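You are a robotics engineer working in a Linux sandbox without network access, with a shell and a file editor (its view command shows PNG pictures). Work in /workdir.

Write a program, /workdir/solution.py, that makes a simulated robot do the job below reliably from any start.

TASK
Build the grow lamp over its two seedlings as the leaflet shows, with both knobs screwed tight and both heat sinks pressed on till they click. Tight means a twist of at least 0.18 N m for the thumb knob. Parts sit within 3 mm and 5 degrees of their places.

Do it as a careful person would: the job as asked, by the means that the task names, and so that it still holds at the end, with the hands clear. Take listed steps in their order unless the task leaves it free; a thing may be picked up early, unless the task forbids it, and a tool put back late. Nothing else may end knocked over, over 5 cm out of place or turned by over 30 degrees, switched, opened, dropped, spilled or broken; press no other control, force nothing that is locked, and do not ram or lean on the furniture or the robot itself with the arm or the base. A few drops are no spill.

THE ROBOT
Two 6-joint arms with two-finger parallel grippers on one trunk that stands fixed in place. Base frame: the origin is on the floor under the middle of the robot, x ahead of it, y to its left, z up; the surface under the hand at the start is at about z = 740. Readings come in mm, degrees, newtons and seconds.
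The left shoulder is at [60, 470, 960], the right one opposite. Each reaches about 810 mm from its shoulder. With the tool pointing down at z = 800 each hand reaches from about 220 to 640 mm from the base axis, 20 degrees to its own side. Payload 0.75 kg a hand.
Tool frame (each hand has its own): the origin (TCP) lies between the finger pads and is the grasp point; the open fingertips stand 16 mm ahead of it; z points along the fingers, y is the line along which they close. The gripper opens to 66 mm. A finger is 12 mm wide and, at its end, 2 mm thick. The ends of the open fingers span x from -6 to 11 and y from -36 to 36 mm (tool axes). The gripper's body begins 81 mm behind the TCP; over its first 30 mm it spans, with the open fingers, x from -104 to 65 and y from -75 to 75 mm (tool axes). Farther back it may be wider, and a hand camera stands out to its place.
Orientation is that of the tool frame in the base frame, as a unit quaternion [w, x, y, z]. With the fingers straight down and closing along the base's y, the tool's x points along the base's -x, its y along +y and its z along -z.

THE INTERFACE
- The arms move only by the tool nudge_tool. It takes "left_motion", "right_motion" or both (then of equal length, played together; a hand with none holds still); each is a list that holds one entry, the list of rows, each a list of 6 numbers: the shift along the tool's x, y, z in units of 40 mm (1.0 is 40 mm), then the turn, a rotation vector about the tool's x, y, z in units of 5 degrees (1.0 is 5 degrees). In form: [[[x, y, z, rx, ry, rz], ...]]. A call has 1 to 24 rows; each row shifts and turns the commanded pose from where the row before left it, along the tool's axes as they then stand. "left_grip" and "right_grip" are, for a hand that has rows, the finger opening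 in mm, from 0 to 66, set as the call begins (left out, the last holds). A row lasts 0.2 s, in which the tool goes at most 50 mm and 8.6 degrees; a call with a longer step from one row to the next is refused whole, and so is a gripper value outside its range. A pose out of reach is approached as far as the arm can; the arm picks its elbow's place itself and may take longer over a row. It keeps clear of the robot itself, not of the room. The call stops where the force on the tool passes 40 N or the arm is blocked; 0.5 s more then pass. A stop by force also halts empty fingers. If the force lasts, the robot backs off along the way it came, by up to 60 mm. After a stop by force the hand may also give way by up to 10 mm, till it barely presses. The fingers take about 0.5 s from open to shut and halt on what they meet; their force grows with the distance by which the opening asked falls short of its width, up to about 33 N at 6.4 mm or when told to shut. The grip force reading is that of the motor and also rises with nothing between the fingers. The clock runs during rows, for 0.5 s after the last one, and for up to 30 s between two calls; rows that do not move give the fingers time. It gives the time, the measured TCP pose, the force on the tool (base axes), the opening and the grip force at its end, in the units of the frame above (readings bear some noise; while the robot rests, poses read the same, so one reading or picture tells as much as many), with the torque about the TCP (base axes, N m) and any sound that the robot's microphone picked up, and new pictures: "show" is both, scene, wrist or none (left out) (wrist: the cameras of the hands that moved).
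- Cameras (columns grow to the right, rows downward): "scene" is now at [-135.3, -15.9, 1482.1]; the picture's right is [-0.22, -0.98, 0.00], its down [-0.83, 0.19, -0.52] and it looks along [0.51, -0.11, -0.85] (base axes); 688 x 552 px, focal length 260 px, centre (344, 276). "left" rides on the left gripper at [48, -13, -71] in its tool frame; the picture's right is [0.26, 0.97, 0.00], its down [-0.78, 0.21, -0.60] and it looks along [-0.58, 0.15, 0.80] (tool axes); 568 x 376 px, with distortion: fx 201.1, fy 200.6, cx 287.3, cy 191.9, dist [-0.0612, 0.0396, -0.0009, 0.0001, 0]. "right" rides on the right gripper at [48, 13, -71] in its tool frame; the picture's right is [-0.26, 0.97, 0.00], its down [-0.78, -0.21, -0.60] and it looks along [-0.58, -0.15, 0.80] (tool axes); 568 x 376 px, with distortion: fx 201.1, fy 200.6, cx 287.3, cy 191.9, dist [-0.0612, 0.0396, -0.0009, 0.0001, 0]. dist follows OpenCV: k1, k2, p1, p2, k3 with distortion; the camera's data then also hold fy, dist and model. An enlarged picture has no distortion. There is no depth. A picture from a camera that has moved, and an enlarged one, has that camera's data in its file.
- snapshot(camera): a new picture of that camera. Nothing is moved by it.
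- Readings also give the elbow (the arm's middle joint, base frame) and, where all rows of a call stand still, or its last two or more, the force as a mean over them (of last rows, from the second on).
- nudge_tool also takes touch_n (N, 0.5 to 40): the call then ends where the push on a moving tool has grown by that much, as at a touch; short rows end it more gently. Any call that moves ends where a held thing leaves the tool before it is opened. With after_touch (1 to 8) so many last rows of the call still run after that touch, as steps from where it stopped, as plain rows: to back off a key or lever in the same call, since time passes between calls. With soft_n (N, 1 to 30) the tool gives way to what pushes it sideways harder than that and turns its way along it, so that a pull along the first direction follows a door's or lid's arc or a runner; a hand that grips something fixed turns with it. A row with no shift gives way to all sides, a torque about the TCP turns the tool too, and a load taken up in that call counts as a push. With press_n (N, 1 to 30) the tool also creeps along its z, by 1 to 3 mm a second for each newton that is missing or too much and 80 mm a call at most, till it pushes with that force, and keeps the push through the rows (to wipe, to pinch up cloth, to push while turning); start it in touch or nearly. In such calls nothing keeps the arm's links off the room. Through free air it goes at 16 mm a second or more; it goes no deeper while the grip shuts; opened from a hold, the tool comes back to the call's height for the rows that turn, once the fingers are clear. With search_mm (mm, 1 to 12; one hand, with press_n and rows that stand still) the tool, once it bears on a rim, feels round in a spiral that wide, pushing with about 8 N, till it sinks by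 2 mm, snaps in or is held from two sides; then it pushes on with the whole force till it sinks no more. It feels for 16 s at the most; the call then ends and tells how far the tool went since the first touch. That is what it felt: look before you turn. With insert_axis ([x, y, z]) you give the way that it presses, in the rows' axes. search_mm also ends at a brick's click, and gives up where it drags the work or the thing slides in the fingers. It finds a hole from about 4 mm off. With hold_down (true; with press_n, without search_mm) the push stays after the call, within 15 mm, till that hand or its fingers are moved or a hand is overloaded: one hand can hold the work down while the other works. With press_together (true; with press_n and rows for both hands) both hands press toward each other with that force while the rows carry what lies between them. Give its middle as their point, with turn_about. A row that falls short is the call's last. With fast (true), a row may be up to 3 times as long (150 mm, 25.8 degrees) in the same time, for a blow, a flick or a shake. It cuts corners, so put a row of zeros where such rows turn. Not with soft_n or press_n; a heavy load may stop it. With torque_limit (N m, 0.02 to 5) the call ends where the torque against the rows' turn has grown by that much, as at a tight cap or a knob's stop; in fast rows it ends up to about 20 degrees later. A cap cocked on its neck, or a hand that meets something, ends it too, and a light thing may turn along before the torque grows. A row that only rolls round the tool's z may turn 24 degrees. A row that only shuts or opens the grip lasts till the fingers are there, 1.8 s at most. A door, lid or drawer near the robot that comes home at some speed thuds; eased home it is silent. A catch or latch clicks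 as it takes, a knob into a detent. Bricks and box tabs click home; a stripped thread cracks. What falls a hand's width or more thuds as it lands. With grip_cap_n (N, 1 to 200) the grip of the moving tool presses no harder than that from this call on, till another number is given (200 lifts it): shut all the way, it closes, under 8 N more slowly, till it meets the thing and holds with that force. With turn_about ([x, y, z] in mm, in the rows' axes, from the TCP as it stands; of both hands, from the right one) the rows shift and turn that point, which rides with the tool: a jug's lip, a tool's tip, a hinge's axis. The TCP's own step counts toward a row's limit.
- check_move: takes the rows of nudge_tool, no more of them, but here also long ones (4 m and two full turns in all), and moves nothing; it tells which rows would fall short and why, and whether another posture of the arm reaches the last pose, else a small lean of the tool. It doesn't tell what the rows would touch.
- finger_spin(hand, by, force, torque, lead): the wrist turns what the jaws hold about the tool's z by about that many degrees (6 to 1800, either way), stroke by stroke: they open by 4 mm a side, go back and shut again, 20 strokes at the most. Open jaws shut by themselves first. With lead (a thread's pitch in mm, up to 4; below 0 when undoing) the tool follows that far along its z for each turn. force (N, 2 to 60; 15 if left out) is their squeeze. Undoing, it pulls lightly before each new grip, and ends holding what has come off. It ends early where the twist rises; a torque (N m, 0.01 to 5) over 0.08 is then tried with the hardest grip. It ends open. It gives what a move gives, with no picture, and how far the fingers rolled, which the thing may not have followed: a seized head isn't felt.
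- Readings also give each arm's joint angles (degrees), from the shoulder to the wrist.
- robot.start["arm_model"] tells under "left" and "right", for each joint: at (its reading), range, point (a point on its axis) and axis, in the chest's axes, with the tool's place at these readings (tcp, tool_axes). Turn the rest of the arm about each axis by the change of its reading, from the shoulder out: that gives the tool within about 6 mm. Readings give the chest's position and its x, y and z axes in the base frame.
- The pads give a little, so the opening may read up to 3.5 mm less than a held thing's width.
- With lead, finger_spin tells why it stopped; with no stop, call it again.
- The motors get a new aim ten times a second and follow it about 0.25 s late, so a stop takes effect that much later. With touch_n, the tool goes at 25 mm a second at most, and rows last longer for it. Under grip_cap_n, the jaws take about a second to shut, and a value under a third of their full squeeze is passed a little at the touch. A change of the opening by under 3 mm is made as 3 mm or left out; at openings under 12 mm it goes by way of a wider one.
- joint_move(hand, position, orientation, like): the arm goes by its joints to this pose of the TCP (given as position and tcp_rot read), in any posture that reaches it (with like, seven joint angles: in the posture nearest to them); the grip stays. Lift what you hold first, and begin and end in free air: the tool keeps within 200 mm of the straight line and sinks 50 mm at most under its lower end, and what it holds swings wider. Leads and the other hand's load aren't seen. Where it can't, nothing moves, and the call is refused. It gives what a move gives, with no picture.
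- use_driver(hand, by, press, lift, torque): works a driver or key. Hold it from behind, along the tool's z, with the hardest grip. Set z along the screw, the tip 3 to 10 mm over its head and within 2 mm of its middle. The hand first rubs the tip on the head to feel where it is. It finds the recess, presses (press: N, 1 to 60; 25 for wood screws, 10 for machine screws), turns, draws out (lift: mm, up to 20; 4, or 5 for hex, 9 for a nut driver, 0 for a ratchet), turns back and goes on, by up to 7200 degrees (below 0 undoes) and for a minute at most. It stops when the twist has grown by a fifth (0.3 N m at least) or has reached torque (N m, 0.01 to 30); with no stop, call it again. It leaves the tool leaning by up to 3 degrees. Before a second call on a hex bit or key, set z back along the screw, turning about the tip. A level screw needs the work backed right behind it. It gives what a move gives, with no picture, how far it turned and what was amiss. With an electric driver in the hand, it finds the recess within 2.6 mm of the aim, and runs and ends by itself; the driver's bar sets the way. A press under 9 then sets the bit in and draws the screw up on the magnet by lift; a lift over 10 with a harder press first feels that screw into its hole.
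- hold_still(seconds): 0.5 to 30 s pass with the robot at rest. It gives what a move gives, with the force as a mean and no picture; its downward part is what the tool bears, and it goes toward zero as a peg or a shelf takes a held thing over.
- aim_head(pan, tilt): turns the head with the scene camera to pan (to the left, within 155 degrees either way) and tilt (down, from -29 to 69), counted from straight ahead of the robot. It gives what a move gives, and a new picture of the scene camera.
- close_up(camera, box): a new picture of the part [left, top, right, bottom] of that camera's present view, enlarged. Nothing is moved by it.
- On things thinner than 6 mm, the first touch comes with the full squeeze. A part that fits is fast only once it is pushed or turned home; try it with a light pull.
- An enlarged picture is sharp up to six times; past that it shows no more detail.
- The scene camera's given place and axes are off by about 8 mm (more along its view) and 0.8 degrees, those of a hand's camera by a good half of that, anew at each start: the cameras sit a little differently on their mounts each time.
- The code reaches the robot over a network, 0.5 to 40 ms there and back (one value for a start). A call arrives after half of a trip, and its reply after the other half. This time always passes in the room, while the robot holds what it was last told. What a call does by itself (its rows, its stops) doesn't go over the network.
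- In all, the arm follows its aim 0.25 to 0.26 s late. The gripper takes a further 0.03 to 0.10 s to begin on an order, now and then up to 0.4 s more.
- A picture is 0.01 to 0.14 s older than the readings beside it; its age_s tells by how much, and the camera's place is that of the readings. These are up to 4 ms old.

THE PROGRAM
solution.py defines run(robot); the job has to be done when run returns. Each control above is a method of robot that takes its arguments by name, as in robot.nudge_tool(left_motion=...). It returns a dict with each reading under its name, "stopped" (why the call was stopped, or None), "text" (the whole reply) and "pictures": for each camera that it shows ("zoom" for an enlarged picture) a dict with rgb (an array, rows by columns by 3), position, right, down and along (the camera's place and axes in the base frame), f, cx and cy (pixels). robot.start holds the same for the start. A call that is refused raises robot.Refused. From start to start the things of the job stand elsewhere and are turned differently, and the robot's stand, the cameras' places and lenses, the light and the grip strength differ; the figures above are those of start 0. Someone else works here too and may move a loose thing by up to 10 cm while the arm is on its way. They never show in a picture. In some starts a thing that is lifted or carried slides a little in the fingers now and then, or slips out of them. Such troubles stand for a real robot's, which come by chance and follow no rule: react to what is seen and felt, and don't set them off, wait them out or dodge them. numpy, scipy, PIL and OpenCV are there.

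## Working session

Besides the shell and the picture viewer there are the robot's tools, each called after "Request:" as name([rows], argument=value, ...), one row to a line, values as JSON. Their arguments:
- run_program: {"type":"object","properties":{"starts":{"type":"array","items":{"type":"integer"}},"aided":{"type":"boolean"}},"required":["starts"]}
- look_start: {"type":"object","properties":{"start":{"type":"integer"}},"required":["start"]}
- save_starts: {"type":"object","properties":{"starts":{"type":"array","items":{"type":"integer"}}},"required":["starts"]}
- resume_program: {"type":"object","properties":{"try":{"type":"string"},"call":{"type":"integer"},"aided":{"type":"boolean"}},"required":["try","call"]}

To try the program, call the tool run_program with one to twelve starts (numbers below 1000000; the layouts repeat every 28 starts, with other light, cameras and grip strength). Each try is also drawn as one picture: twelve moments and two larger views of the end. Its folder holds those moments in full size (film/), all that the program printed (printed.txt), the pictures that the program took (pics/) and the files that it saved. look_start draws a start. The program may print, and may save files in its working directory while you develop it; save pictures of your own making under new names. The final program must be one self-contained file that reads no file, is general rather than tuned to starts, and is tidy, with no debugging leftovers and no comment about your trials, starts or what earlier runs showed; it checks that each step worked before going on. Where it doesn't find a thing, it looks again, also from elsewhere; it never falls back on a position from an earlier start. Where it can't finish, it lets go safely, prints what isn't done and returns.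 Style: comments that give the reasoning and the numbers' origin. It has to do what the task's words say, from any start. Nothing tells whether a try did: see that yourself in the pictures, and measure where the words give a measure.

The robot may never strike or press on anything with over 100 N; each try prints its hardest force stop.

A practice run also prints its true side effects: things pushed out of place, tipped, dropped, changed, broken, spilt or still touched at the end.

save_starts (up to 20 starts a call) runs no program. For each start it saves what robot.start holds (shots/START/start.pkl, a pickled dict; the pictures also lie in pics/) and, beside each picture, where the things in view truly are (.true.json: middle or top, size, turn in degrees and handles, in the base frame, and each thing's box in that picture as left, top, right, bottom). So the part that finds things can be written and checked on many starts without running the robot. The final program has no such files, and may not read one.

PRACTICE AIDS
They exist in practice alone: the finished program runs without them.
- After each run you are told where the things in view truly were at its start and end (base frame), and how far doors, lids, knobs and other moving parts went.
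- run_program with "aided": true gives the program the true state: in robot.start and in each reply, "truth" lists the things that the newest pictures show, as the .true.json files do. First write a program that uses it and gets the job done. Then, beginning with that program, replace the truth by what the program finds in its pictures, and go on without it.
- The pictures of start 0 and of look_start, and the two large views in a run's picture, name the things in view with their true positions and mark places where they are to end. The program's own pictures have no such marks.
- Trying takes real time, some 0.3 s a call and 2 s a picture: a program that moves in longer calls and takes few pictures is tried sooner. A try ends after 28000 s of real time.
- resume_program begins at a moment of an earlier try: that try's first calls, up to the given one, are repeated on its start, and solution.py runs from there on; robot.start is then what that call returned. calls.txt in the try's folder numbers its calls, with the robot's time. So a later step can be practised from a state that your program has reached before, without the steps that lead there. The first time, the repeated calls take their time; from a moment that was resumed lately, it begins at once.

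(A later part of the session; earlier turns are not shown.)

```bash
cd /workdir && grep -v -E "line z|glide|fit#|grip \(" runs/035_start65/out.txt | cut -c1-190 | head -120
```

```text
   9     8 stock#1 gone () new (saucer[356  90 740],bar[610 122 740],post holder[553 316 740],post[581 304 750],post[520 325 750],pot[428 365 740],pot[339 278 740],heat sink[386 -89 740],hea
   9     8 calibrate base[491 103 740]
  49    96 stock#2 gone () new (saucer[373  99 740],bar[634 131 740],post holder[575 329 740],post[607 318 750],post[544 339 750],pot[448 379 740],pot[356 289 740],heat sink[403 -84 740],hea
  49    96 base [501.08 109.86 740.     0.     0.    90.19]
  49    96 right [-1.13 -0.15  0.2   2.75 -1.47  4.49] [ 3.    1.12 -1.86 -0.25 -0.31  0.09]
  49    96 left [ 0.61  0.21 -0.43 -1.26 -1.72 -1.7 ] [ 5.86 -3.13 -2.96 -0.26  0.39  0.05]
  49    96 CHECKPOINT 0 call 49
  49    96 mount saucer place[501 110 754]
  49    96   plan saucer[373  99 740] place[501 110 754] -> (1.29,L,(270,0,0),place[501 110 754],(270,0,0))
  49    96   pick L saucer[373  99 740] (270,0,0)
  57   118   put L place[501 110 754] (270,0,0)
  68   132     tap L place[501 110 754] [501.4 110.2 783.2] -> 1.22
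  68   132   let_go L saucer
  72   136   sits L saucer[501 109 754] place[501 110 754] -> True
  72   136     miss [-0.8 -0.3 -0.3] tilt 1.6 yaw 0.9 true None
  72   136 CHECKPOINT 1 call 72
  72   136 make_room (bar[634 131 740]) (pot[501  58 757],pot[501 162 757],post[501  -8 754],post[501 228 754]) (post[607 318 750],post[544 339 750],pot[448 379 740],pot[356 289 740])
  72   136   drag bar[634 131 740] L ([628.2 184.4 761. ],[618.8 187.8 761. ],[609.4 191.2 761. ])
  84   155     forget bar[635 129 740]
  84   155     survey [609.98 189.76 761.05]
  92   161       stock#3 gone () new (bar[625 137 740]) missing ()
  92   161 mount pot place[500 161 757]
  92   161   plan pot[448 379 740] place[500 161 757] -> (1.25,L,(120,0,0),place[500 161 757],(225,0,0))
  92   161   plan pot[356 289 740] place[500 161 757] -> (0.15,L,(330,0,0),place[500 161 757],(225,0,0))
  92   161   pick L pot[356 289 740] (330,0,0)
 100   177   put L place[500 161 757] (225,0,0)
 114   195     tap L place[501 162 757] [500.6 162.  805.3] -> -0.47
 114   195   let_go L pot
 118   199   sits L pot[501 161 757] place[501 162 757] -> True
 118   199     miss [-0.2  0.7 -0.4] tilt 0.1 yaw 0.2 true None
 118   199 CHECKPOINT 2 call 118
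 118   199 mount pot place[503  58 755]
 118   199   plan pot[448 379 740] place[503  58 755] -> (2.17,L,(30,5,0),place[503  58 755],(225,5,0))
 118   199   pick L pot[448 379 740] (30,5,0)
 125   212   put L place[503  58 755] (225,5,0)
 126   215     !! nudge_tool stopped in row 9 (left hand): the held thing left the tool; the commanded pose is now the measured one ['heard: thud, thud']
 126   215     TROUBLE the pot slipped out of the fingers
 126   215   recover
 128   218     survey [503.7  315.78 926.37]
 136   222       stock#4 gone (light module[377 413 740]) new (pot/81[347 301 740]) missing (light module)
 138   230       stock#5 gone () new () missing (light module)
 140   233       stock#6 gone () new () missing (light module)
 142   236       stock#7 gone () new () missing (light module)
 145   246       stock#8 gone () new () missing (light module)
 148   255       stock#9 gone () new () missing (light module)
 151   265       stock#10 gone () new () missing (light module)
 153   268       stock#11 gone () new () missing (light module)
 156   277       stock#12 gone () new () missing (light module)
 159   287       stock#13 gone () new () missing (light module)
 159   287   plan_righting pot/81[347 301 740] -> (4.34,L,(180,0,0),pot/81,[0. 0. 0.],spot[360 180 740])
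 159   287   pick L pot/81[347 301 740] (180,0,0)
 167   306   put L spot[360 180 740] (-179.69,nan,0)
 174   317   let_go L pot/81
 177   321   plan_righting pot/81[360 179 740] -> (16.77,L,(0,-40,0),pot,[23.6  0.  21.8],spot[ 360 -160  740])
 177   321   pick L pot/81[360 179 740] (0,-40,0)
 185   338   put L spot[ 360 -160  740] (0.10,nan,0)
 191   348   let_go L pot
 194   352   plan pot[ 360 -161  740] place[503  58 755] -> (6.97,R,(240,30,0),place[503  58 755],(315,30,0))
 194   352   pick R pot[ 360 -161  740] (240,30,0)
 205   376   put R place[503  58 755] (315,30,0)
 220   398     tap R place[501  59 757] [498.4  56.1 806.8] -> -0.84
 220   398   let_go R pot
 224   402   sits R pot[501  58 758] place[501  59 757] -> True
 224   402     miss [-0.3  0.3  0.4] tilt 0.7 yaw -0.1 true None
 224   402 CHECKPOINT 3 call 224
 224   402 open_up
 224   402   set_aside light module[465 -70 740]
 224   402     pick R light module[465 -70 740] (45,0,0)
 231   417     put R spot[340   0 740] (60,0,0)
 238   425     let_go R light module
 242   428     sits R light module[340  -1 741] spot[340   0 740] -> True
 242   428       miss [ 0.  -1.1  0.6] tilt 0.8 yaw -0.2 true None
 242   428 -> False
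 242   428 open_up
 242   428 mount post place[501 228 754]
 242   428   plan post[607 318 750] place[501 228 754] -> (0.33,L,(270,0,0),place[501 228 754],(270,0,0))
 242   428   plan post[544 339 750] place[501 228 754] -> (0.33,L,(270,0,0),place[501 228 754],(270,0,0))
 242   428   pick L post[607 318 750] (270,0,0)
 245   440   -> False
 245   440   plan post[609 317 750] place[501 228 754] -> (1.06,L,(270,5,0),place[501 228 754],(270,5,0))
 245   440   plan post[544 339 750] place[501 228 754] -> (0.33,L,(270,0,0),place[501 228 754],(270,0,0))
 245   440   pick L post[544 339 750] (270,0,0)
 253   453   put L place[501 228 754] (270,0,0)
 254   455     !! nudge_tool stopped in row 7 (left hand): the held thing left the tool; the commanded pose is now the measured one []
 254   455     TROUBLE the post slipped out of the fingers
 254   455   recover
 257   460     survey [531.91 259.22 943.45]
 265   464       stock#14 gone () new () missing (post,light module)
 267   498       stock#15 gone () new () missing (post,light module)
 269   509       stock#16 gone () new () missing (post,light module)
 273   531       stock#17 gone () new () missing (post,light module)
 276   550       stock#18 gone () new (post[547 340 750]) missing (light module)
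 278   562       stock#19 gone () new () missing (light module)
 281   571       stock#20 gone () new () missing (light module)
 283   575       stock#21 gone () new () missing (light module)
 285   578       stock#22 gone () new () missing (light module)
 288   587       stock#23 gone () new () missing (light module)
 288   587   plan post[609 317 750] place[501 228 754] -> (1.06,L,(270,5,0),place[501 228 754],(270,5,0))
 288   587   plan post[547 340 750] place[501 228 754] -> (0.33,L,(270,0,0),place[501 228 754],(270,0,0))
 288   587   pick L post[547 340 750] (270,0,0)
 290   592     forget post[547 340 750]
 290   592     survey [547.   339.62 750.  ]
 298   597       stock#24 gone () new (post holder[575 330 740]) missing (post,light module)
 300   631       stock#25 gone () new (post/90[790 240 740]) missing (post,light module)
 302   648       stock#26 gone () new (post[603 326 750]) missing (light module)
 304   657       stock#27 gone () new () missing (light module)
 307   667       stock#28 gone () new () missing (light module)
 310   676       stock#29 gone () new () missing (light module)
 313   685       stock#30 gone () new () missing (light module)
 315   689       stock#31 gone () new () missing (light module)
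 317   692       stock#32 gone () new () missing (light module)
 320   701       stock#33 gone () new () missing (light module)
 320   701   -> False
 320   701   plan_righting post/90[790 240 740] -> (inf)
 320   701   plan post[603 326 750] place[501 228 754] -> (0.34,L,(270,0,0),place[501 228 754],(270,0,0))
 320   701   pick L post[603 326 750] (270,0,0)
 322   706     forget post[603 326 750]
 322   706     survey [602.97 326.25 750.  ]
 330   712       stock#34 gone () new (post holder[575 330 740]) missing (post,light module)
 332   746       stock#35 gone () new () missing (post,light module)
```

View /workdir/runs/035_start65/film.png

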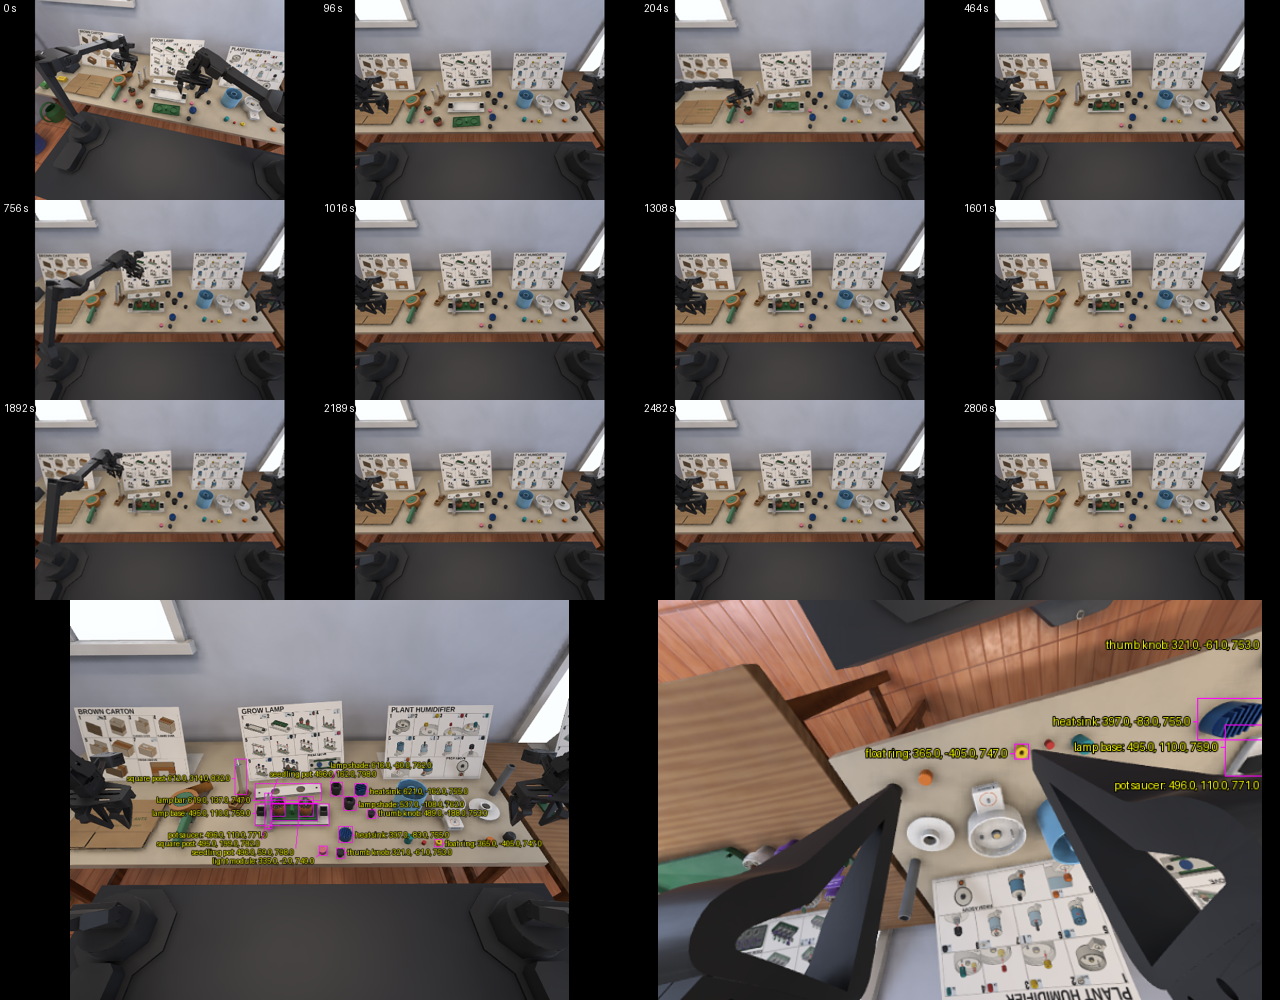

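```bash
cd /workdir && for d in runs/0{2,3}*_start*; do [ -f $d/out.txt ] || continue; case $d in runs/033*|runs/034*|runs/032*) continue;; esac; n=$(grep -c "  pick " $d/out.txt); s=$(grep "TROUBLE.*slipped" $d/out.txt | sed 's/.*TROUBLE the //; s/ slipped.*//' | tr '\n' ','); e=$(tail -3 $d/printed.txt 2>/dev/null | tr '\n' ' ' | cut -c1-110); [ -n "$s" ] && echo "$(basename $d) picks $n: $s | $e"; done; ls -d runs/0{2,3}*_start* | sed 's/_start.*//' | uniq -c | tr '\n' ' '
```

```text
023_start3 picks 17: bar, | Mishap: the bar slipped out of the fingers doubts [] fitted 15 
024_start0 picks 13: knob, | Mishap: the knob does not go in doubts [] fitted 7 FAILED Trouble('the knob does not go in') 
024_start6 picks 18: saucer, | Mishap: the saucer slipped out of the fingers doubts [] fitted 15 
028_start12 picks 3: pot, | Mishap: no loose pot is to be seen doubts [] fitted 3 FAILED Trouble('no loose pot is to be seen') 
029_start47 picks 17: bar, | Mishap: the bar slipped out of the fingers doubts [] fitted 15 
030_start58 picks 8: bar, | Mishap: no loose bar is to be seen doubts [] fitted 6 FAILED Trouble('no loose bar is to be seen') 
031_start42 picks 17: shade, | Mishap: the shade slipped out of the fingers doubts [] fitted 15 
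031_start57 picks 4: pot, | Mishap: no loose pot is to be seen doubts [] fitted 3 FAILED Trouble('no loose pot is to be seen') 
035_start61 picks 22: heat sink, | Mishap: the right hand does not get to its place Mishap: the heat sink slipped out of the fingers doubts [] fi
035_start65 picks 32: pot,post, | Mishap: the post is not seen where it was put doubts [] fitted 4 FAILED Trouble('the same step is tried over a
      1 runs/020       1 runs/021       1 runs/022       4 runs/023       8 runs/024      12 runs/025       7 runs/026       4 runs/027       8 runs/028       4 runs/029       8 runs/030      12 runs/031       1 runs/032       4 runs/033       4 runs/034       8 runs/035 
```

```bash
cd /workdir && cat src/30_arm.py src/20_vision.py
```

```text
# ---------------------------------------------------------------- the arms

UPPER_ARM, FOREARM, HAND = np.array([60.0, 0.0, 300.0]), 300.0, 199.8  # from arm_model
JOINT_LOW = np.array([-170, -100, 2, -170, -100, -170.0])  # arm_model's ranges, less a margin
JOINT_HIGH = np.array([170, 69, 172, 170, 120, 170.0])
STRETCH = 598.0  # shoulder to wrist; the links add up to 606, and the aim must be free to lead
# Degrees by which a joint sags below its aim, and by which it trails it while it slides (fitted to the readings).
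# The second rows are the growth of each per metre of reach.
SAG = np.array([[0, 0, 0.3, 0, 0.1, 0], [0, 2.7, 0, 0, 0, 0]])
FRICTION = np.array([[0.11, 0.3, 0.38, 0.16, 0.21, 0.21], [0, 1.7, 0, 0, 0, 0]])
STIFFNESS = np.array([43, 265, 227, 78, 37, 10.4])  # N m per radian, from the forces read while pressing


def about_y(angle):
    c, s = np.cos(np.radians(angle)), np.sin(np.radians(angle))
    return np.array([[c, 0, s], [0, 1, 0], [-s, 0, c]])


def about_z(angle):
    c, s = np.cos(np.radians(angle)), np.sin(np.radians(angle))
    return np.array([[c, -s, 0], [s, c, 0], [0, 0, 1]])


class Arm:
    """One arm. Poses given to it and read from it are true ones, with the joints' zero errors taken out.

    The controller's aim can't be read, and it wanders by 0.4 mm a call. So it is tracked here, led by the
    joints' sag and friction, and put right after each free move from where the joints have come to rest.
    """

    def __init__(self, rig, name):
        self.rig, self.name = rig, name
        self.sign = 1 if name == "right" else -1
        model = rig.robot.start["arm_model"][name]
        self.shoulder = np.array(model["point"][1]) + np.round(rig.robot.start["chest position"])
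        self.zero = np.zeros(6)  # true joint angles less read ones
        self.way = np.zeros(6)  # -1 to 1: which way each joint last slid
        self.read(rig.robot.start)
        self.plan, self.aim = self.q, self.aim_for(self.q)  # where the joints should be; what the controller is told
        self.lens = rig.robot.start["pictures"][name]
        self.nominal_mount = inv(self.tool) @ camera_pose(self.lens)
        self.mount = self.nominal_mount
        self.opening = 66.0
        self.load = self.hold = None  # the thing in the fingers, and its pose in the tool's frame
        self.source = self.width = None  # where it stood and the grip that took it; its width there

    def chain(self, q):
        """Joint points, joint axes and tool pose at these angles."""
        s = self.sign
        swing = about_z(s * q[0])
        elbow = self.shoulder + swing @ about_y(q[1]) @ UPPER_ARM
        fore = swing @ about_y(q[1] + q[2])
        wrist = elbow + FOREARM * fore[:, 2]
        hand = fore @ about_z(s * q[3]) @ about_y(q[4])
        points = np.array([self.shoulder, self.shoulder, elbow, wrist, wrist, wrist])
        axes = np.array([s * UP, swing[:, 1], swing[:, 1], s * fore[:, 2], hand[:, 1], s * hand[:, 2]])
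        return points, axes, pose(wrist + HAND * hand[:, 2], hand @ about_z(s * q[5]))

    def solve(self, m):
        """Joint angles for a pose, elbow up and wrist bent down; out of reach, the arm is stretched."""
        x, y, z = m[:3, 3] - HAND * m[:3, 2] - self.shoulder
        upper, span = norm(UPPER_ARM), norm([x, y, z])
        bend = np.arccos(np.clip((span ** 2 - upper ** 2 - FOREARM ** 2) / (2 * upper * FOREARM), -1, 1))
        lift = np.arctan2(np.hypot(x, y), z) - np.arctan2(FOREARM * np.sin(bend), upper + FOREARM * np.cos(bend))
        crook = np.arctan2(UPPER_ARM[0], UPPER_ARM[2])
        swing, q1, q2 = np.degrees([np.arctan2(y, x), lift - crook, bend + crook])
        r = (about_z(swing) @ about_y(q1 + q2)).T @ m[:3, :3]
        q3, q4, q5 = np.degrees([np.arctan2(r[1, 2], r[0, 2]), np.arccos(np.clip(r[2, 2], -1, 1)),
                                 np.arctan2(r[2, 1], -r[2, 0])])
        return np.array([self.sign * swing, q1, q2, self.sign * q3, q4, self.sign * q5])

    def angles(self, m):
        """The read angles at which the tool truly stands at m."""
        return self.solve(m) - self.zero

    def true_pose(self, q):
        return self.chain(q + self.zero)[2]

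    def slack(self, m):
        """How far inside its reach (mm) and joint ranges (degrees) the arm is at m; below 0 it can't."""
        if norm(m[:3, 3] - HAND * m[:3, 2] - self.shoulder) > STRETCH + 6:
            return -10.0
        q = self.angles(m)
        span = norm(self.chain(q)[0][3] - self.shoulder)
        # The wrist is kept well bent and the forearm little rolled: a straight wrist flips over.
        return min(STRETCH - span, *(q - JOINT_LOW), *(JOINT_HIGH - q), q[4] - 13, 75 - abs(q[3]))

    def read(self, reply):
        """Fuse the readings of pose (0.1 mm, 0.12 degrees) and joints (0.1 degrees) into joint angles."""
        q = np.delete(np.array(reply[self.name + "_joint angles"], float), 2)
        w, x, y, z = reply[self.name + "_tcp_rot"]
        points, axes, m = self.chain(q)
        miss = np.r_[(reply[self.name + "_position"] - m[:3, 3]) / 0.1,
                     turn_of(Rotation.from_quat([x, y, z, w]).as_matrix() @ m[:3, :3].T) / 0.12, np.zeros(6)]
        slope = np.vstack([np.radians(np.cross(axes, m[:3, 3] - points).T) / 0.1, axes.T / 0.12, np.eye(6) / 0.1])
        self.q = q + np.linalg.lstsq(slope, miss, rcond=None)[0]
        self.gap, self.twist = reply[self.name + "_finger_gap"], reply[self.name + "_torque"][2]
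        self.push = reply[self.name + "_force"][2]  # upwards; friction alone accounts for up to 8 N of it

    @property
    def tool(self):
        return self.true_pose(self.q)

    def aim_for(self, q):
        reach = norm((self.chain(q)[0][3] - self.shoulder)[:2]) / 1000
        return self.chain(q + (1, reach) @ (self.way * FRICTION - SAG))[2]

    def correct(self, trust):
        """Take that share of each joint's miss as an error of the tracked aim, unless the hand is held up."""
        if self.push < 12:
            self.aim = self.chain(self.solve(self.aim) + trust * np.clip(self.q - self.plan, -1.5, 1.5))[2]

    def send(self, aims, **options):
        """Play a list of aim poses as rows; ends at the first stop and tells why."""
        longest = 126 if options.get("fast") else 42  # a row may turn by 8.6 degrees, a fast one three times that
        aims = [between(a, b, (i + 1) / count) for a, b in zip([self.aim] + aims, aims)
                for count in [int(span_of(a, b) / longest) + 1] for i in range(count)]
        for first in range(0, len(aims), 24):
            rows, before = [], self.aim
            for aim in aims[first:first + 24]:
                step = inv(before) @ aim
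                rows.append([*map(float, step[:3, 3] / 40), *map(float, turn_of(step[:3, :3]) / 5)])
                before = aim
            reply = self.rig.call("nudge_tool", **{self.name + "_motion": [rows], self.name + "_grip": self.opening},
                                  **options)
            stop = reply["stopped"] or ("out of reach" if "out of reach" in reply["text"] else None)
            self.aim = before
            if stop:
                self.plan, self.aim, self.way = self.q, self.chain(self.q)[2], 0 * self.way
            if self.lost_load():
                raise Trouble(f"the {self.load.kind.name} slipped out of the fingers")
            if stop:
                return stop
        return None

    def lost_load(self):
        return self.load is not None and self.gap < self.width - 6

    def paced(self, path, pace):
        """The way through these joint angles cut into rows of up to pace mm, easing in and out."""
        path = np.array([self.plan] + list(path))
        fine = np.vstack([path[:1]] + [np.linspace(a, b, int(np.abs(b - a).max() / 2) + 2)[1:]
                                       for a, b in zip(path, path[1:])])
        poses = [self.chain(q)[2] for q in fine]
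        way = np.cumsum([0] + [span_of(a, b) + 1e-6 for a, b in zip(poses, poses[1:])])
        steps = []
        while sum(steps) < way[-1]:
            count = len(steps) + 1
            steps = [min(pace, 4 * 2.2 ** i, 2.5 * 2.0 ** (count - 1 - i)) for i in range(count)]
        marks = np.cumsum(steps) * way[-1] / sum(steps)
        return np.column_stack([np.interp(marks, way, column) for column in fine.T])

    def follow(self, path, pace=30.0, learn=0.6, **options):
        """Go through a list of joint angles (with no pace, one a row). learn is 0 where the hand may touch."""
        start, aims = self.plan, []
        for q in self.paced(path, pace) if pace else path:
            self.plan, self.way = q, np.clip(self.way + (q - self.plan) / 0.03, -1, 1)
            aims.append(self.aim_for(q))
        stop = self.send(aims, **options)
        self.correct(learn * (np.abs(self.way) > 0.9) * (np.abs(self.plan - start) > 0.02))
        return stop

    def line(self, goal, pace=15.0, learn=0.6):
        """Straight to a pose."""
        here = self.true_pose(self.plan)
        count = int(span_of(here, goal) / 10) + 1
        return self.follow([self.angles(between(here, goal, (i + 1) / count)) for i in range(count)], pace, learn)

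    def glide(self, goal, point=(0, 0, 0), side=0.5, spin=1.0):
        """Come down on a pose again and again, till that point of the tool is within side mm of its upright line.

        A joint that sticks may be anywhere in its friction band. So each is made to slide in from one side;
        then a stroke repeats to 0.4 mm, and the arm can go on down with no joint turning back.
        """
        q = self.angles(goal)
        top = self.angles(raised(goal, 12)) - q
        top = np.where(top < 0, -1, 1) * np.maximum(np.abs(top), 0.3)
        for trust in (0.6, 0.5, 0.5, 0.5):
            self.follow([q + part * top for part in (1, 1, 0.55, 0.2, 0)], None, 0)
            self.correct(trust)
            miss = apply(self.tool, point) - apply(goal, point)
            askew = abs(wrap(yaw_of(self.tool) - yaw_of(goal)))
            if self.push > 12 or norm(miss[:2]) < side and abs(miss[2]) < 2.5 and askew < spin:
                break
        if norm(miss[:2]) > 6:
            raise Trouble(f"the {self.name} hand does not get to its place")

    def relax(self):
        """Stop pushing."""
        self.plan, self.way = self.q, 0 * self.way
        self.follow([self.q], None)

    def grip(self, opening, force=200, rows=1):
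        self.opening = float(opening)
        self.send([self.aim] * rows, grip_cap_n=force)
        return self.gap


# ---------------------------------------------------------------- pictures and outline fitting

SEEN = 0.45  # the share of an outline that must lie on edges; a wrong match gets about 0.3


def camera_pose(picture):
    u, _, v = np.linalg.svd(np.column_stack([picture["right"], picture["down"], picture["along"]]))
    return pose(picture["position"], u @ v)


def jogged(m, step, frame):
    """The pose m moved by a step (shifts, turns) given in that frame of the part."""
    return m @ frame @ pose(step[:3], step[3:]) @ inv(frame)


class View:
    """An enlarged (so undistorted) picture, with the camera's pose and whatever blocks its sight."""

    def __init__(self, picture, camera):
        self.rgb = picture["rgb"]
        self.lab = cv2.cvtColor(self.rgb.astype(np.float32) / 255, cv2.COLOR_RGB2Lab)
        self.f = picture["f"]
        self.middle = np.array([picture["cx"], picture["cy"]]) - 0.5
        self.size = np.array(self.rgb.shape[1::-1])
        self.camera = camera
        self.blocked = np.zeros(self.rgb.shape[:2], np.uint8)

    def pixels(self, points, camera=None):
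        seen = apply(inv(self.camera if camera is None else camera), points)
        return self.middle + self.f * seen[..., :2] / np.maximum(seen[..., 2:], 5.0)

    def block(self, corners):
        """Mark the picture of a convex body as not to be trusted."""
        hull = cv2.convexHull(np.clip(self.pixels(corners), -2e4, 2e4).astype(np.int32))
        cv2.fillConvexPoly(self.blocked, hull, 1)

    def open_at(self, uv):
        x, y = np.clip(np.round(uv), 0, self.size - 1).astype(int).T
        return (uv > 3).all(1) & (uv < self.size - 4).all(1) & (self.blocked[y, x] == 0)

    def on_plane(self, uv, height):
        ray = self.camera[:3, :3] @ np.append((np.asarray(uv) - self.middle) / self.f, 1)
        return self.camera[:3, 3] + ray * (height - self.camera[2, 3]) / ray[2]

    def scale(self, point):
        """Pixels per mm at that point."""
        return self.f / max(apply(inv(self.camera), point)[2], 20.0)

    def outline(self, shape, m, others=()):
        """The edges of the shape at pose m that this view shows: samples, pixels, outward normals."""
        eye = self.camera[:3, 3]
        edges = shape.edges(apply(inv(m), eye))
        points = apply(m, edges.at)
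        uv = self.pixels(points)
        keep = self.open_at(uv)
        for other, where in others:
            keep[keep] = ~other.hides(apply(inv(where), points[keep]), apply(inv(where), eye))
        edges, points, uv = edges.only(keep), points[keep], uv[keep]
        along = self.pixels(points + 0.05 * edges.along @ m[:3, :3].T) - uv
        normal = along[:, ::-1] * (1, -1) / (norm(along, axis=1)[:, None] + 1e-9)
        outward = self.pixels(points + 0.05 * edges.out @ m[:3, :3].T) - uv
        return edges, uv, normal * np.where((normal * outward).sum(1) < 0, -1, 1)[:, None]

    def find_edges(self, edges, uv, normal, span):
        """Look span pixels either way along each normal; gives the offsets and strengths of the best steps."""
        steps = np.arange(-span - 2, span + 2.01, 0.5)
        profile = 0
        for aside in (-2, -1, 0, 1, 2):
            at = (uv + aside * normal[:, ::-1] * (1, -1))[:, None] + steps[:, None] * normal[:, None]
            profile = profile + cv2.remap(self.lab, at.astype(np.float32), None, cv2.INTER_LINEAR,
                                          borderMode=cv2.BORDER_REPLICATE) / 5
        change, steps = profile[:, :-4] - profile[:, 4:], steps[2:-2]
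        # Against other things a part's colour says which way the step must go; a crease may go either way.
        strength = np.where(edges.hue.any(1)[:, None], np.maximum((change * edges.hue[:, None]).sum(2), 0),
                            norm(change, axis=2))
        peak = np.zeros(strength.shape, bool)
        peak[:, 1:-1] = (strength[:, 1:-1] >= strength[:, 2:]) & (strength[:, 1:-1] > strength[:, :-2])
        best = np.clip((np.sqrt(strength) * peak * np.exp(-(steps / span) ** 2)).argmax(1), 1, len(steps) - 2)
        a, b, c = (strength[np.arange(len(uv)), best + k] for k in (-1, 0, 1))
        offset = steps[best] + 0.25 * np.clip((a - c) / np.minimum(a - 2 * b + c, -1e-6), -2, 2)
        return offset, b * peak[np.arange(len(uv)), best]

    def search(self, shape, m, extent, others=(), frame=np.eye(4), budget=5000):
        """Try a grid of poses within extent of m (steps as in jogged); gives the best score and pose."""
        edges, uv, normal = self.outline(shape, m, others)
        if len(uv) < 8:
            return 0.0, m
        few = slice(None, None, len(uv) // 160 + 1)
        edges, uv, normal, extent = edges.only(few), uv[few], normal[few], np.array(extent, float)
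        # The grid is as fine as the budget allows, and the picture is blurred to match it.
        travel = extent * [np.percentile(norm(self.pixels(apply(jogged(m, d, frame), edges.at)) - uv, axis=1), 80)
                           for d in np.eye(6)]
        pitch = 1.5
        while np.prod(2 * np.round(travel / pitch) + 1) > budget:
            pitch *= 1.15
        counts = np.round(travel / pitch).astype(int)
        grid = np.array(list(itertools.product(*[np.arange(-n, n + 1) / max(n, 1) for n in counts])))
        moves = grid * extent
        turned = apply(inv(frame), edges.at) @ Rotation.from_rotvec(-moves[:, 3:], degrees=True).as_matrix()
        shrink = max(1.0, pitch / 2)
        small = cv2.resize(cv2.GaussianBlur(self.lab, (0, 0), 0.45 * pitch), None, fx=1 / shrink, fy=1 / shrink)
        gx, gy = (cv2.Sobel(small, cv2.CV_32F, dx, 1 - dx) * pitch / shrink / 6 for dx in (1, 0))
        cells = np.clip((self.pixels(apply(m @ frame, turned + moves[:, None, :3])) + 0.5) / shrink, 0,
                        np.array(small.shape[1::-1]) - 1).astype(int)
        score = np.zeros(len(moves))
        for i, ((c, s), hue, weight) in enumerate(zip(normal, edges.hue, edges.weight)):
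            x, y = gx[cells[:, i, 1], cells[:, i, 0]], gy[cells[:, i, 1], cells[:, i, 0]]
            step = np.maximum(-(c * x + s * y) @ hue, 0) if hue.any() else norm(c * x + s * y, axis=1)
            score += weight * np.tanh(np.maximum(step - norm(c * y - s * x, axis=1), 0) / 5)
        score *= (1 - 0.03 * (grid ** 2).sum(1)) / (edges.weight.sum() + 3)
        best = jogged(m, moves[score.argmax()], frame)
        if pitch > 3.5:
            return self.search(shape, best, extent * np.minimum(1.7 / np.maximum(counts, 1), 0.7), others, frame)
        return score.max(), best


def edge_weights(edges, offset, strength, span):
    """Faint edges and those far off the outline count for little."""
    return edges.weight * np.clip(strength / 8, 0, 1) / (1 + (offset / (0.3 * span)) ** 2) ** 2


def fit(views, shape, start, freedom, spans=(2.5, 1.5, 1.0, 0.7), others=(), prior=None, frame=np.eye(4)):
    """Refine a pose till the shape's edges lie on those in the views.

    freedom is how far the pose may be from the prior (steps as in jogged), spans how far
    edges are sought in each round (mm). Gives the pose, the matched share of the outline and the covariance.
    """
    m, prior, stiffness = start, start if prior is None else prior, np.diag(1 / np.square(freedom, dtype=float))
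    for span_mm in spans:
        found = []
        for view in views:
            edges, uv, normal = view.outline(shape, m, others)
            if len(uv):
                span = max(2.0, span_mm * view.scale(m[:3, 3]))
                offset, strength = view.find_edges(edges, uv, normal, span)
                found.append((view, edges, uv + offset[:, None] * normal, normal, strength, span))
        if not found:
            return m, 0.0, inv(stiffness)
        for _ in range(3):
            drift = inv(prior @ frame) @ m @ frame
            lhs, rhs = stiffness.copy(), -stiffness @ np.r_[drift[:3, 3], turn_of(drift[:3, :3])]
            matched = total = 0
            for view, edges, target, normal, strength, span in found:
                miss = [((view.pixels(apply(jogged(m, d, frame), edges.at)) - target) * normal).sum(1)
                        for d in np.vstack([np.zeros(6), 0.01 * np.eye(6)])]
                slope = (np.column_stack(miss[1:]) - miss[0][:, None]) / 0.01
                # Neighbouring samples err alike, so each is taken as good to half a search span only.
                weight = edge_weights(edges, miss[0], strength, span) / (0.5 * span) ** 2
                lhs += slope.T @ (weight[:, None] * slope)
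                rhs -= slope.T @ (weight * miss[0])
                matched += edges.weight[(np.abs(miss[0]) < 0.55 * span) & (strength > 2.5)].sum()
                total += edges.weight.sum()
            step = np.linalg.solve(lhs, rhs)
            m, share = jogged(m, step, frame), matched / (total + 3)
    return m, share, inv(lhs)



def locate(views, shape, m, extent, freedom, others=(), frame=np.eye(4)):
    """Search the first view within extent of m, then fit in all; gives what fit gives."""
    count = int(np.ceil(extent[5] / 12))  # the outline is worked out anew every 24 degrees
    yaws = (np.arange(count) * 2 + 1 - count) * extent[5] / count if count else [0]
    extent = (*extent[:5], extent[5] / max(count, 1))
    _, start = max((views[0].search(shape, jogged(m, (0, 0, 0, 0, 0, yaw), frame), extent, others, frame)
                    for yaw in yaws), key=lambda found: found[0])
    # The prior keeps the height and tilt that are expected, at the place and turn that were found.
    drift = inv(m @ frame) @ start @ frame
    prior = jogged(m, (*drift[:2, 3], 0, 0, 0, yaw_of(drift)), frame)
    pixel = 1 / views[0].scale(start[:3, 3])
    return fit(views, shape, start, freedom, np.maximum((1.6, 1.1, 0.7, 0.6), np.array((6, 4, 3, 2.5)) * pixel),
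               others, prior, frame)
```

```bash
cd /workdir; grep -v -E "line z|glide|fit#|grip \(" runs/030_start58/out.txt | grep -n -B8 -A6 "TROUBLE.*slipped" | cut -c1-190; echo ------; grep -n -B30 -A22 "TROUBLE the right hand" runs/035_start61/out.txt | cut -c1-190
```

```text
82- 311   497     tap L place[443 -18 895] [448.4 111.1 905. ] -> 65.46
83- 317   508     tap L place[443 -18 895] [446.3 111.2 905. ] -> 65.32
84- 321   516     tap L place[443 -18 895] [448.1 109.3 905. ] -> 56.70
85- 325   524     tap L place[443 -18 895] [448.  112.5 905. ] -> 56.86
86- 329   531     tap L place[443 -18 895] [445.6 109.6 905. ] -> 58.21
87- 340   549     move_lamp [ 441.8 -136.9  754.4] [ 453.1 -130.4  754. ]
88- 345   558     move_lamp [433.1 106.  754.3] [422.9 117.1 752.6]
89- 356   576       !! nudge_tool stopped in row 3 (left hand): the held thing left the tool; the commanded pose is now the measured one []
90: 356   576       TROUBLE the bar slipped out of the fingers
91- 356   576   recover
92- 358   578     survey [423.94 128.92 908.86]
93- 367   587       stock#3 gone () new () missing (bar)
94- 369   594       stock#4 gone () new () missing (bar)
95- 372   604       stock#5 gone () new () missing (bar)
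96- 374   608       stock#6 gone () new () missing (bar)
------
302- 262   424     line z946.3 err [-0.4 -0.3  1.5] [-0.1  0.2 -0.1] F [-0.9, -1.3, 3.0] 27.6
303- 263   425     line z942.3 err [ 1.2 -0.6  2.8] [ 0.1  0.  -0.1] F [1.6, 3.4, 4.6] 27.6
304- 264   426     line z938.3 err [ 3.2 -0.8  6.5] [ 0.5 -0.3 -0.1] F [3.2, 6.5, 8.9] 27.6
305- 265   426     fit#91 knob 0.80 [427.37  43.87 917.77] yaw -168.3 tilt 0.5 d [-0.   0.  -0.  -0.  -0.2 -0.3]
306- 265   426     fit#92 knob 0.79 [427.39  43.9  917.74] yaw -168.3 tilt 0.5 d [-0.1  0.   5.  -0.  -0.2 -0.4]
307- 265   426     fit#93 knob 0.80 [427.35  43.84 917.79] yaw -168.5 tilt 0.4 d [ 0.   0.  -5.   0.  -0.2 -0.6]
308- 265   426   tap R place[431  39 909] [424.7  41.3 936.3] -> 8.45
309- 266   428   line z958.3 err [ 1.  -1.6  2.3] [ 0.1 -0.1 -0.2] F [-6.0, -8.8, -4.6] 27.6
310- 267   428   fit#94 knob 0.80 [429.38  43.6  933.31] yaw -168.1 tilt 0.7 d [ 0.   0.  -0.  -0.   0.1  0.3]
311- 268   430     glide 1 err [ 0.5 -0.2  0.9] [-0.1 -0.4  0.1]
312- 269   431     line z946.3 err [-0.2 -1.   0.1] [0.1 0.2 0.1] F [2.4, 4.1, 3.2] 27.6
313- 270   432     line z942.3 err [ 0.3 -1.4  1.9] [0.2 0.  0. ] F [2.8, 1.6, 3.6] 27.6
314- 271   433     line z938.3 err [ 1.5 -1.3  5.4] [ 0.5 -0.2  0. ] F [4.2, 6.9, 7.9] 27.6
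315- 272   433     fit#95 knob 0.80 [433.38  40.88 916.4 ] yaw -167.8 tilt 6.8 d [ 0.1  0.  -0.   0.1  6.3  0.2]
316- 272   433     fit#96 knob 0.85 [433.37  40.84 916.33] yaw -168.3 tilt 5.9 d [ 0.3 -0.   4.9  0.2  5.4 -0.4]
317- 272   433   tap R place[431  39 909] [429.9  38.2 936.3] -> 7.17
318- 273   435   line z958.5 err [-0.9 -0.4  0.6] [-0.3  0.2  0.2] F [-2.0, -1.6, -4.9] 27.6
319- 274   435   fit#97 knob 0.80 [433.53  39.79 931.67] yaw -167.9 tilt 6.3 d [0.2 0.  0.  0.  0.9 0.2]
320- 274   435   fit#98 knob 0.79 [433.56  39.82 931.62] yaw -168.1 tilt 6.3 d [ 0.2  0.   5.   0.1  0.8 -0. ]
321- 274   435   fit#99 knob 0.80 [433.51  39.75 931.71] yaw -168.0 tilt 6.3 d [ 0.2  0.  -5.   0.   0.9  0.2]
322- 277   441     glide 3 err [ 0.5  0.2 -0.8] [-0.1  0.2 -0. ]
323- 278   442     line z946.8 err [ 0.9 -0.6  0.2] [ 0.3 -0.2 -0.1] F [14.4, 18.4, 2.8] 27.6
324- 279   443     line z942.8 err [-0.  -0.5  2. ] [ 0.4 -0.3 -0.2] F [10.4, 15.7, 1.7] 27.6
325- 280   444     line z938.8 err [ 0.4 -0.8  5.6] [ 0.8 -0.5 -0.2] F [12.4, 16.9, 5.1] 27.6
326- 281   444     fit#100 knob 0.83 [432.1   40.9  916.84] yaw -168.8 tilt 7.7 d [ 0.1  0.   0.   0.6  6.8 -0.5]
327- 281   444   tap R place[431  39 909] [429.6  39.7 936.8] -> 7.55
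328- 282   445   line z958.8 err [-0.7 -1.   1.5] [ 0.  -0.2 -0.2] F [10.5, 15.2, 2.0] 27.6
329- 283   445   fit#101 knob 0.80 [432.09  39.71 932.69] yaw -169.4 tilt 7.8 d [-0.   0.  -0.   0.2  0.  -0.5]
330- 283   445   fit#102 knob 0.78 [432.13  39.74 932.63] yaw -169.8 tilt 7.8 d [-0.1 -0.   4.9  0.2 -0.  -0.8]
331- 283   445   fit#103 knob 0.79 [432.07  39.69 932.72] yaw -169.4 tilt 7.9 d [ 0.   0.  -5.   0.2  0.  -0.4]
332: 287   452     TROUBLE the right hand does not get to its place
333- 287   452 recover
334- 289   455   grip (52.0,) 52.0 0.0
335- 289   455   put R spot[280 120 740] (90,25,0)
336- 291   463     line z787.6 err [-15.1   3.6 -16.8] [-2.1  1.5  0.2] F [1.0, 2.5, 2.3] 27.6
337- 292   463     fit#104 knob 0.84 [271.04 106.73 743.24] yaw -138.7 tilt 1.7 d [ 0.   0.   0.2  0.1  1.3 -0.5]
338- 293   465     line z779.4 err [-13.5   1.3 -14.2] [-2.2  1.3  0.3] F [-7.9, -18.7, 5.0] 27.6
339- 294   466     line z775.4 err [-12.2   1.1 -10.2] [-2.1  1.1  0.3] F [-3.5, -7.0, 6.9] 27.6
340- 295   466     line z771.4 err [-10.5   0.9  -6.2] [-1.8  0.8  0.3] F [-2.0, -5.4, 11.1] 27.6
341- 296   467     line z767.4 err [-9.9  0.8 -2.2] [-1.7  0.8  0.3] F [-7.0, -16.6, 13.9] 27.6
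342- 297   468     line z763.4 err [-8.1  0.8  1.5] [-1.2  0.6  0.2] F [-2.3, -6.2, 15.1] 27.6
343- 298   469     line z759.4 err [-5.7  0.9  5.6] [-0.7  0.4  0.2] F [-0.1, -2.0, 14.9] 27.6
344- 298   469   let_go R knob
345- 300   471     grip (48.5,) 48.5 0.1
346- 301   473     line z784.0 err [-10.2   0.5 -15.4] [-2.1  0.9 -0.2] F [7.8, 19.0, -4.4] 48.5
347- 302   473   fit#105 knob 0.86 [275.39 112.01 737.29] yaw -138.1 tilt 0.6 d [ 1.   0.4 -0.5  0.4  0.9 -0.1]
348- 302   473   survey [422.87  28.27 935.06]
349- 311   481     stock#3 gone () new () missing ()
350- 311   481 plan knob[275 112 737] place[431  39 909] -> (1.78,L,(45,5,0),place[431  39 909],(225,5,0))
351- 311   481 plan knob[ 345 -420  740] place[431  39 909] -> (7.80,R,(240,20,0),place[431  39 909],(345,20,0))
352- 311   481 pick L knob[275 112 737] (45,5,0)
353- 313   488   fit#106 knob 0.82 [276.6  112.7  741.22] yaw -138.1 tilt 0.1 d [-1.4  0.3  3.9 -0.5  0.2  0. ]
354- 314   489   glide 1 err [ 0.5 -0.3 -1.2] [ 0.1  0.2 -0. ]
```

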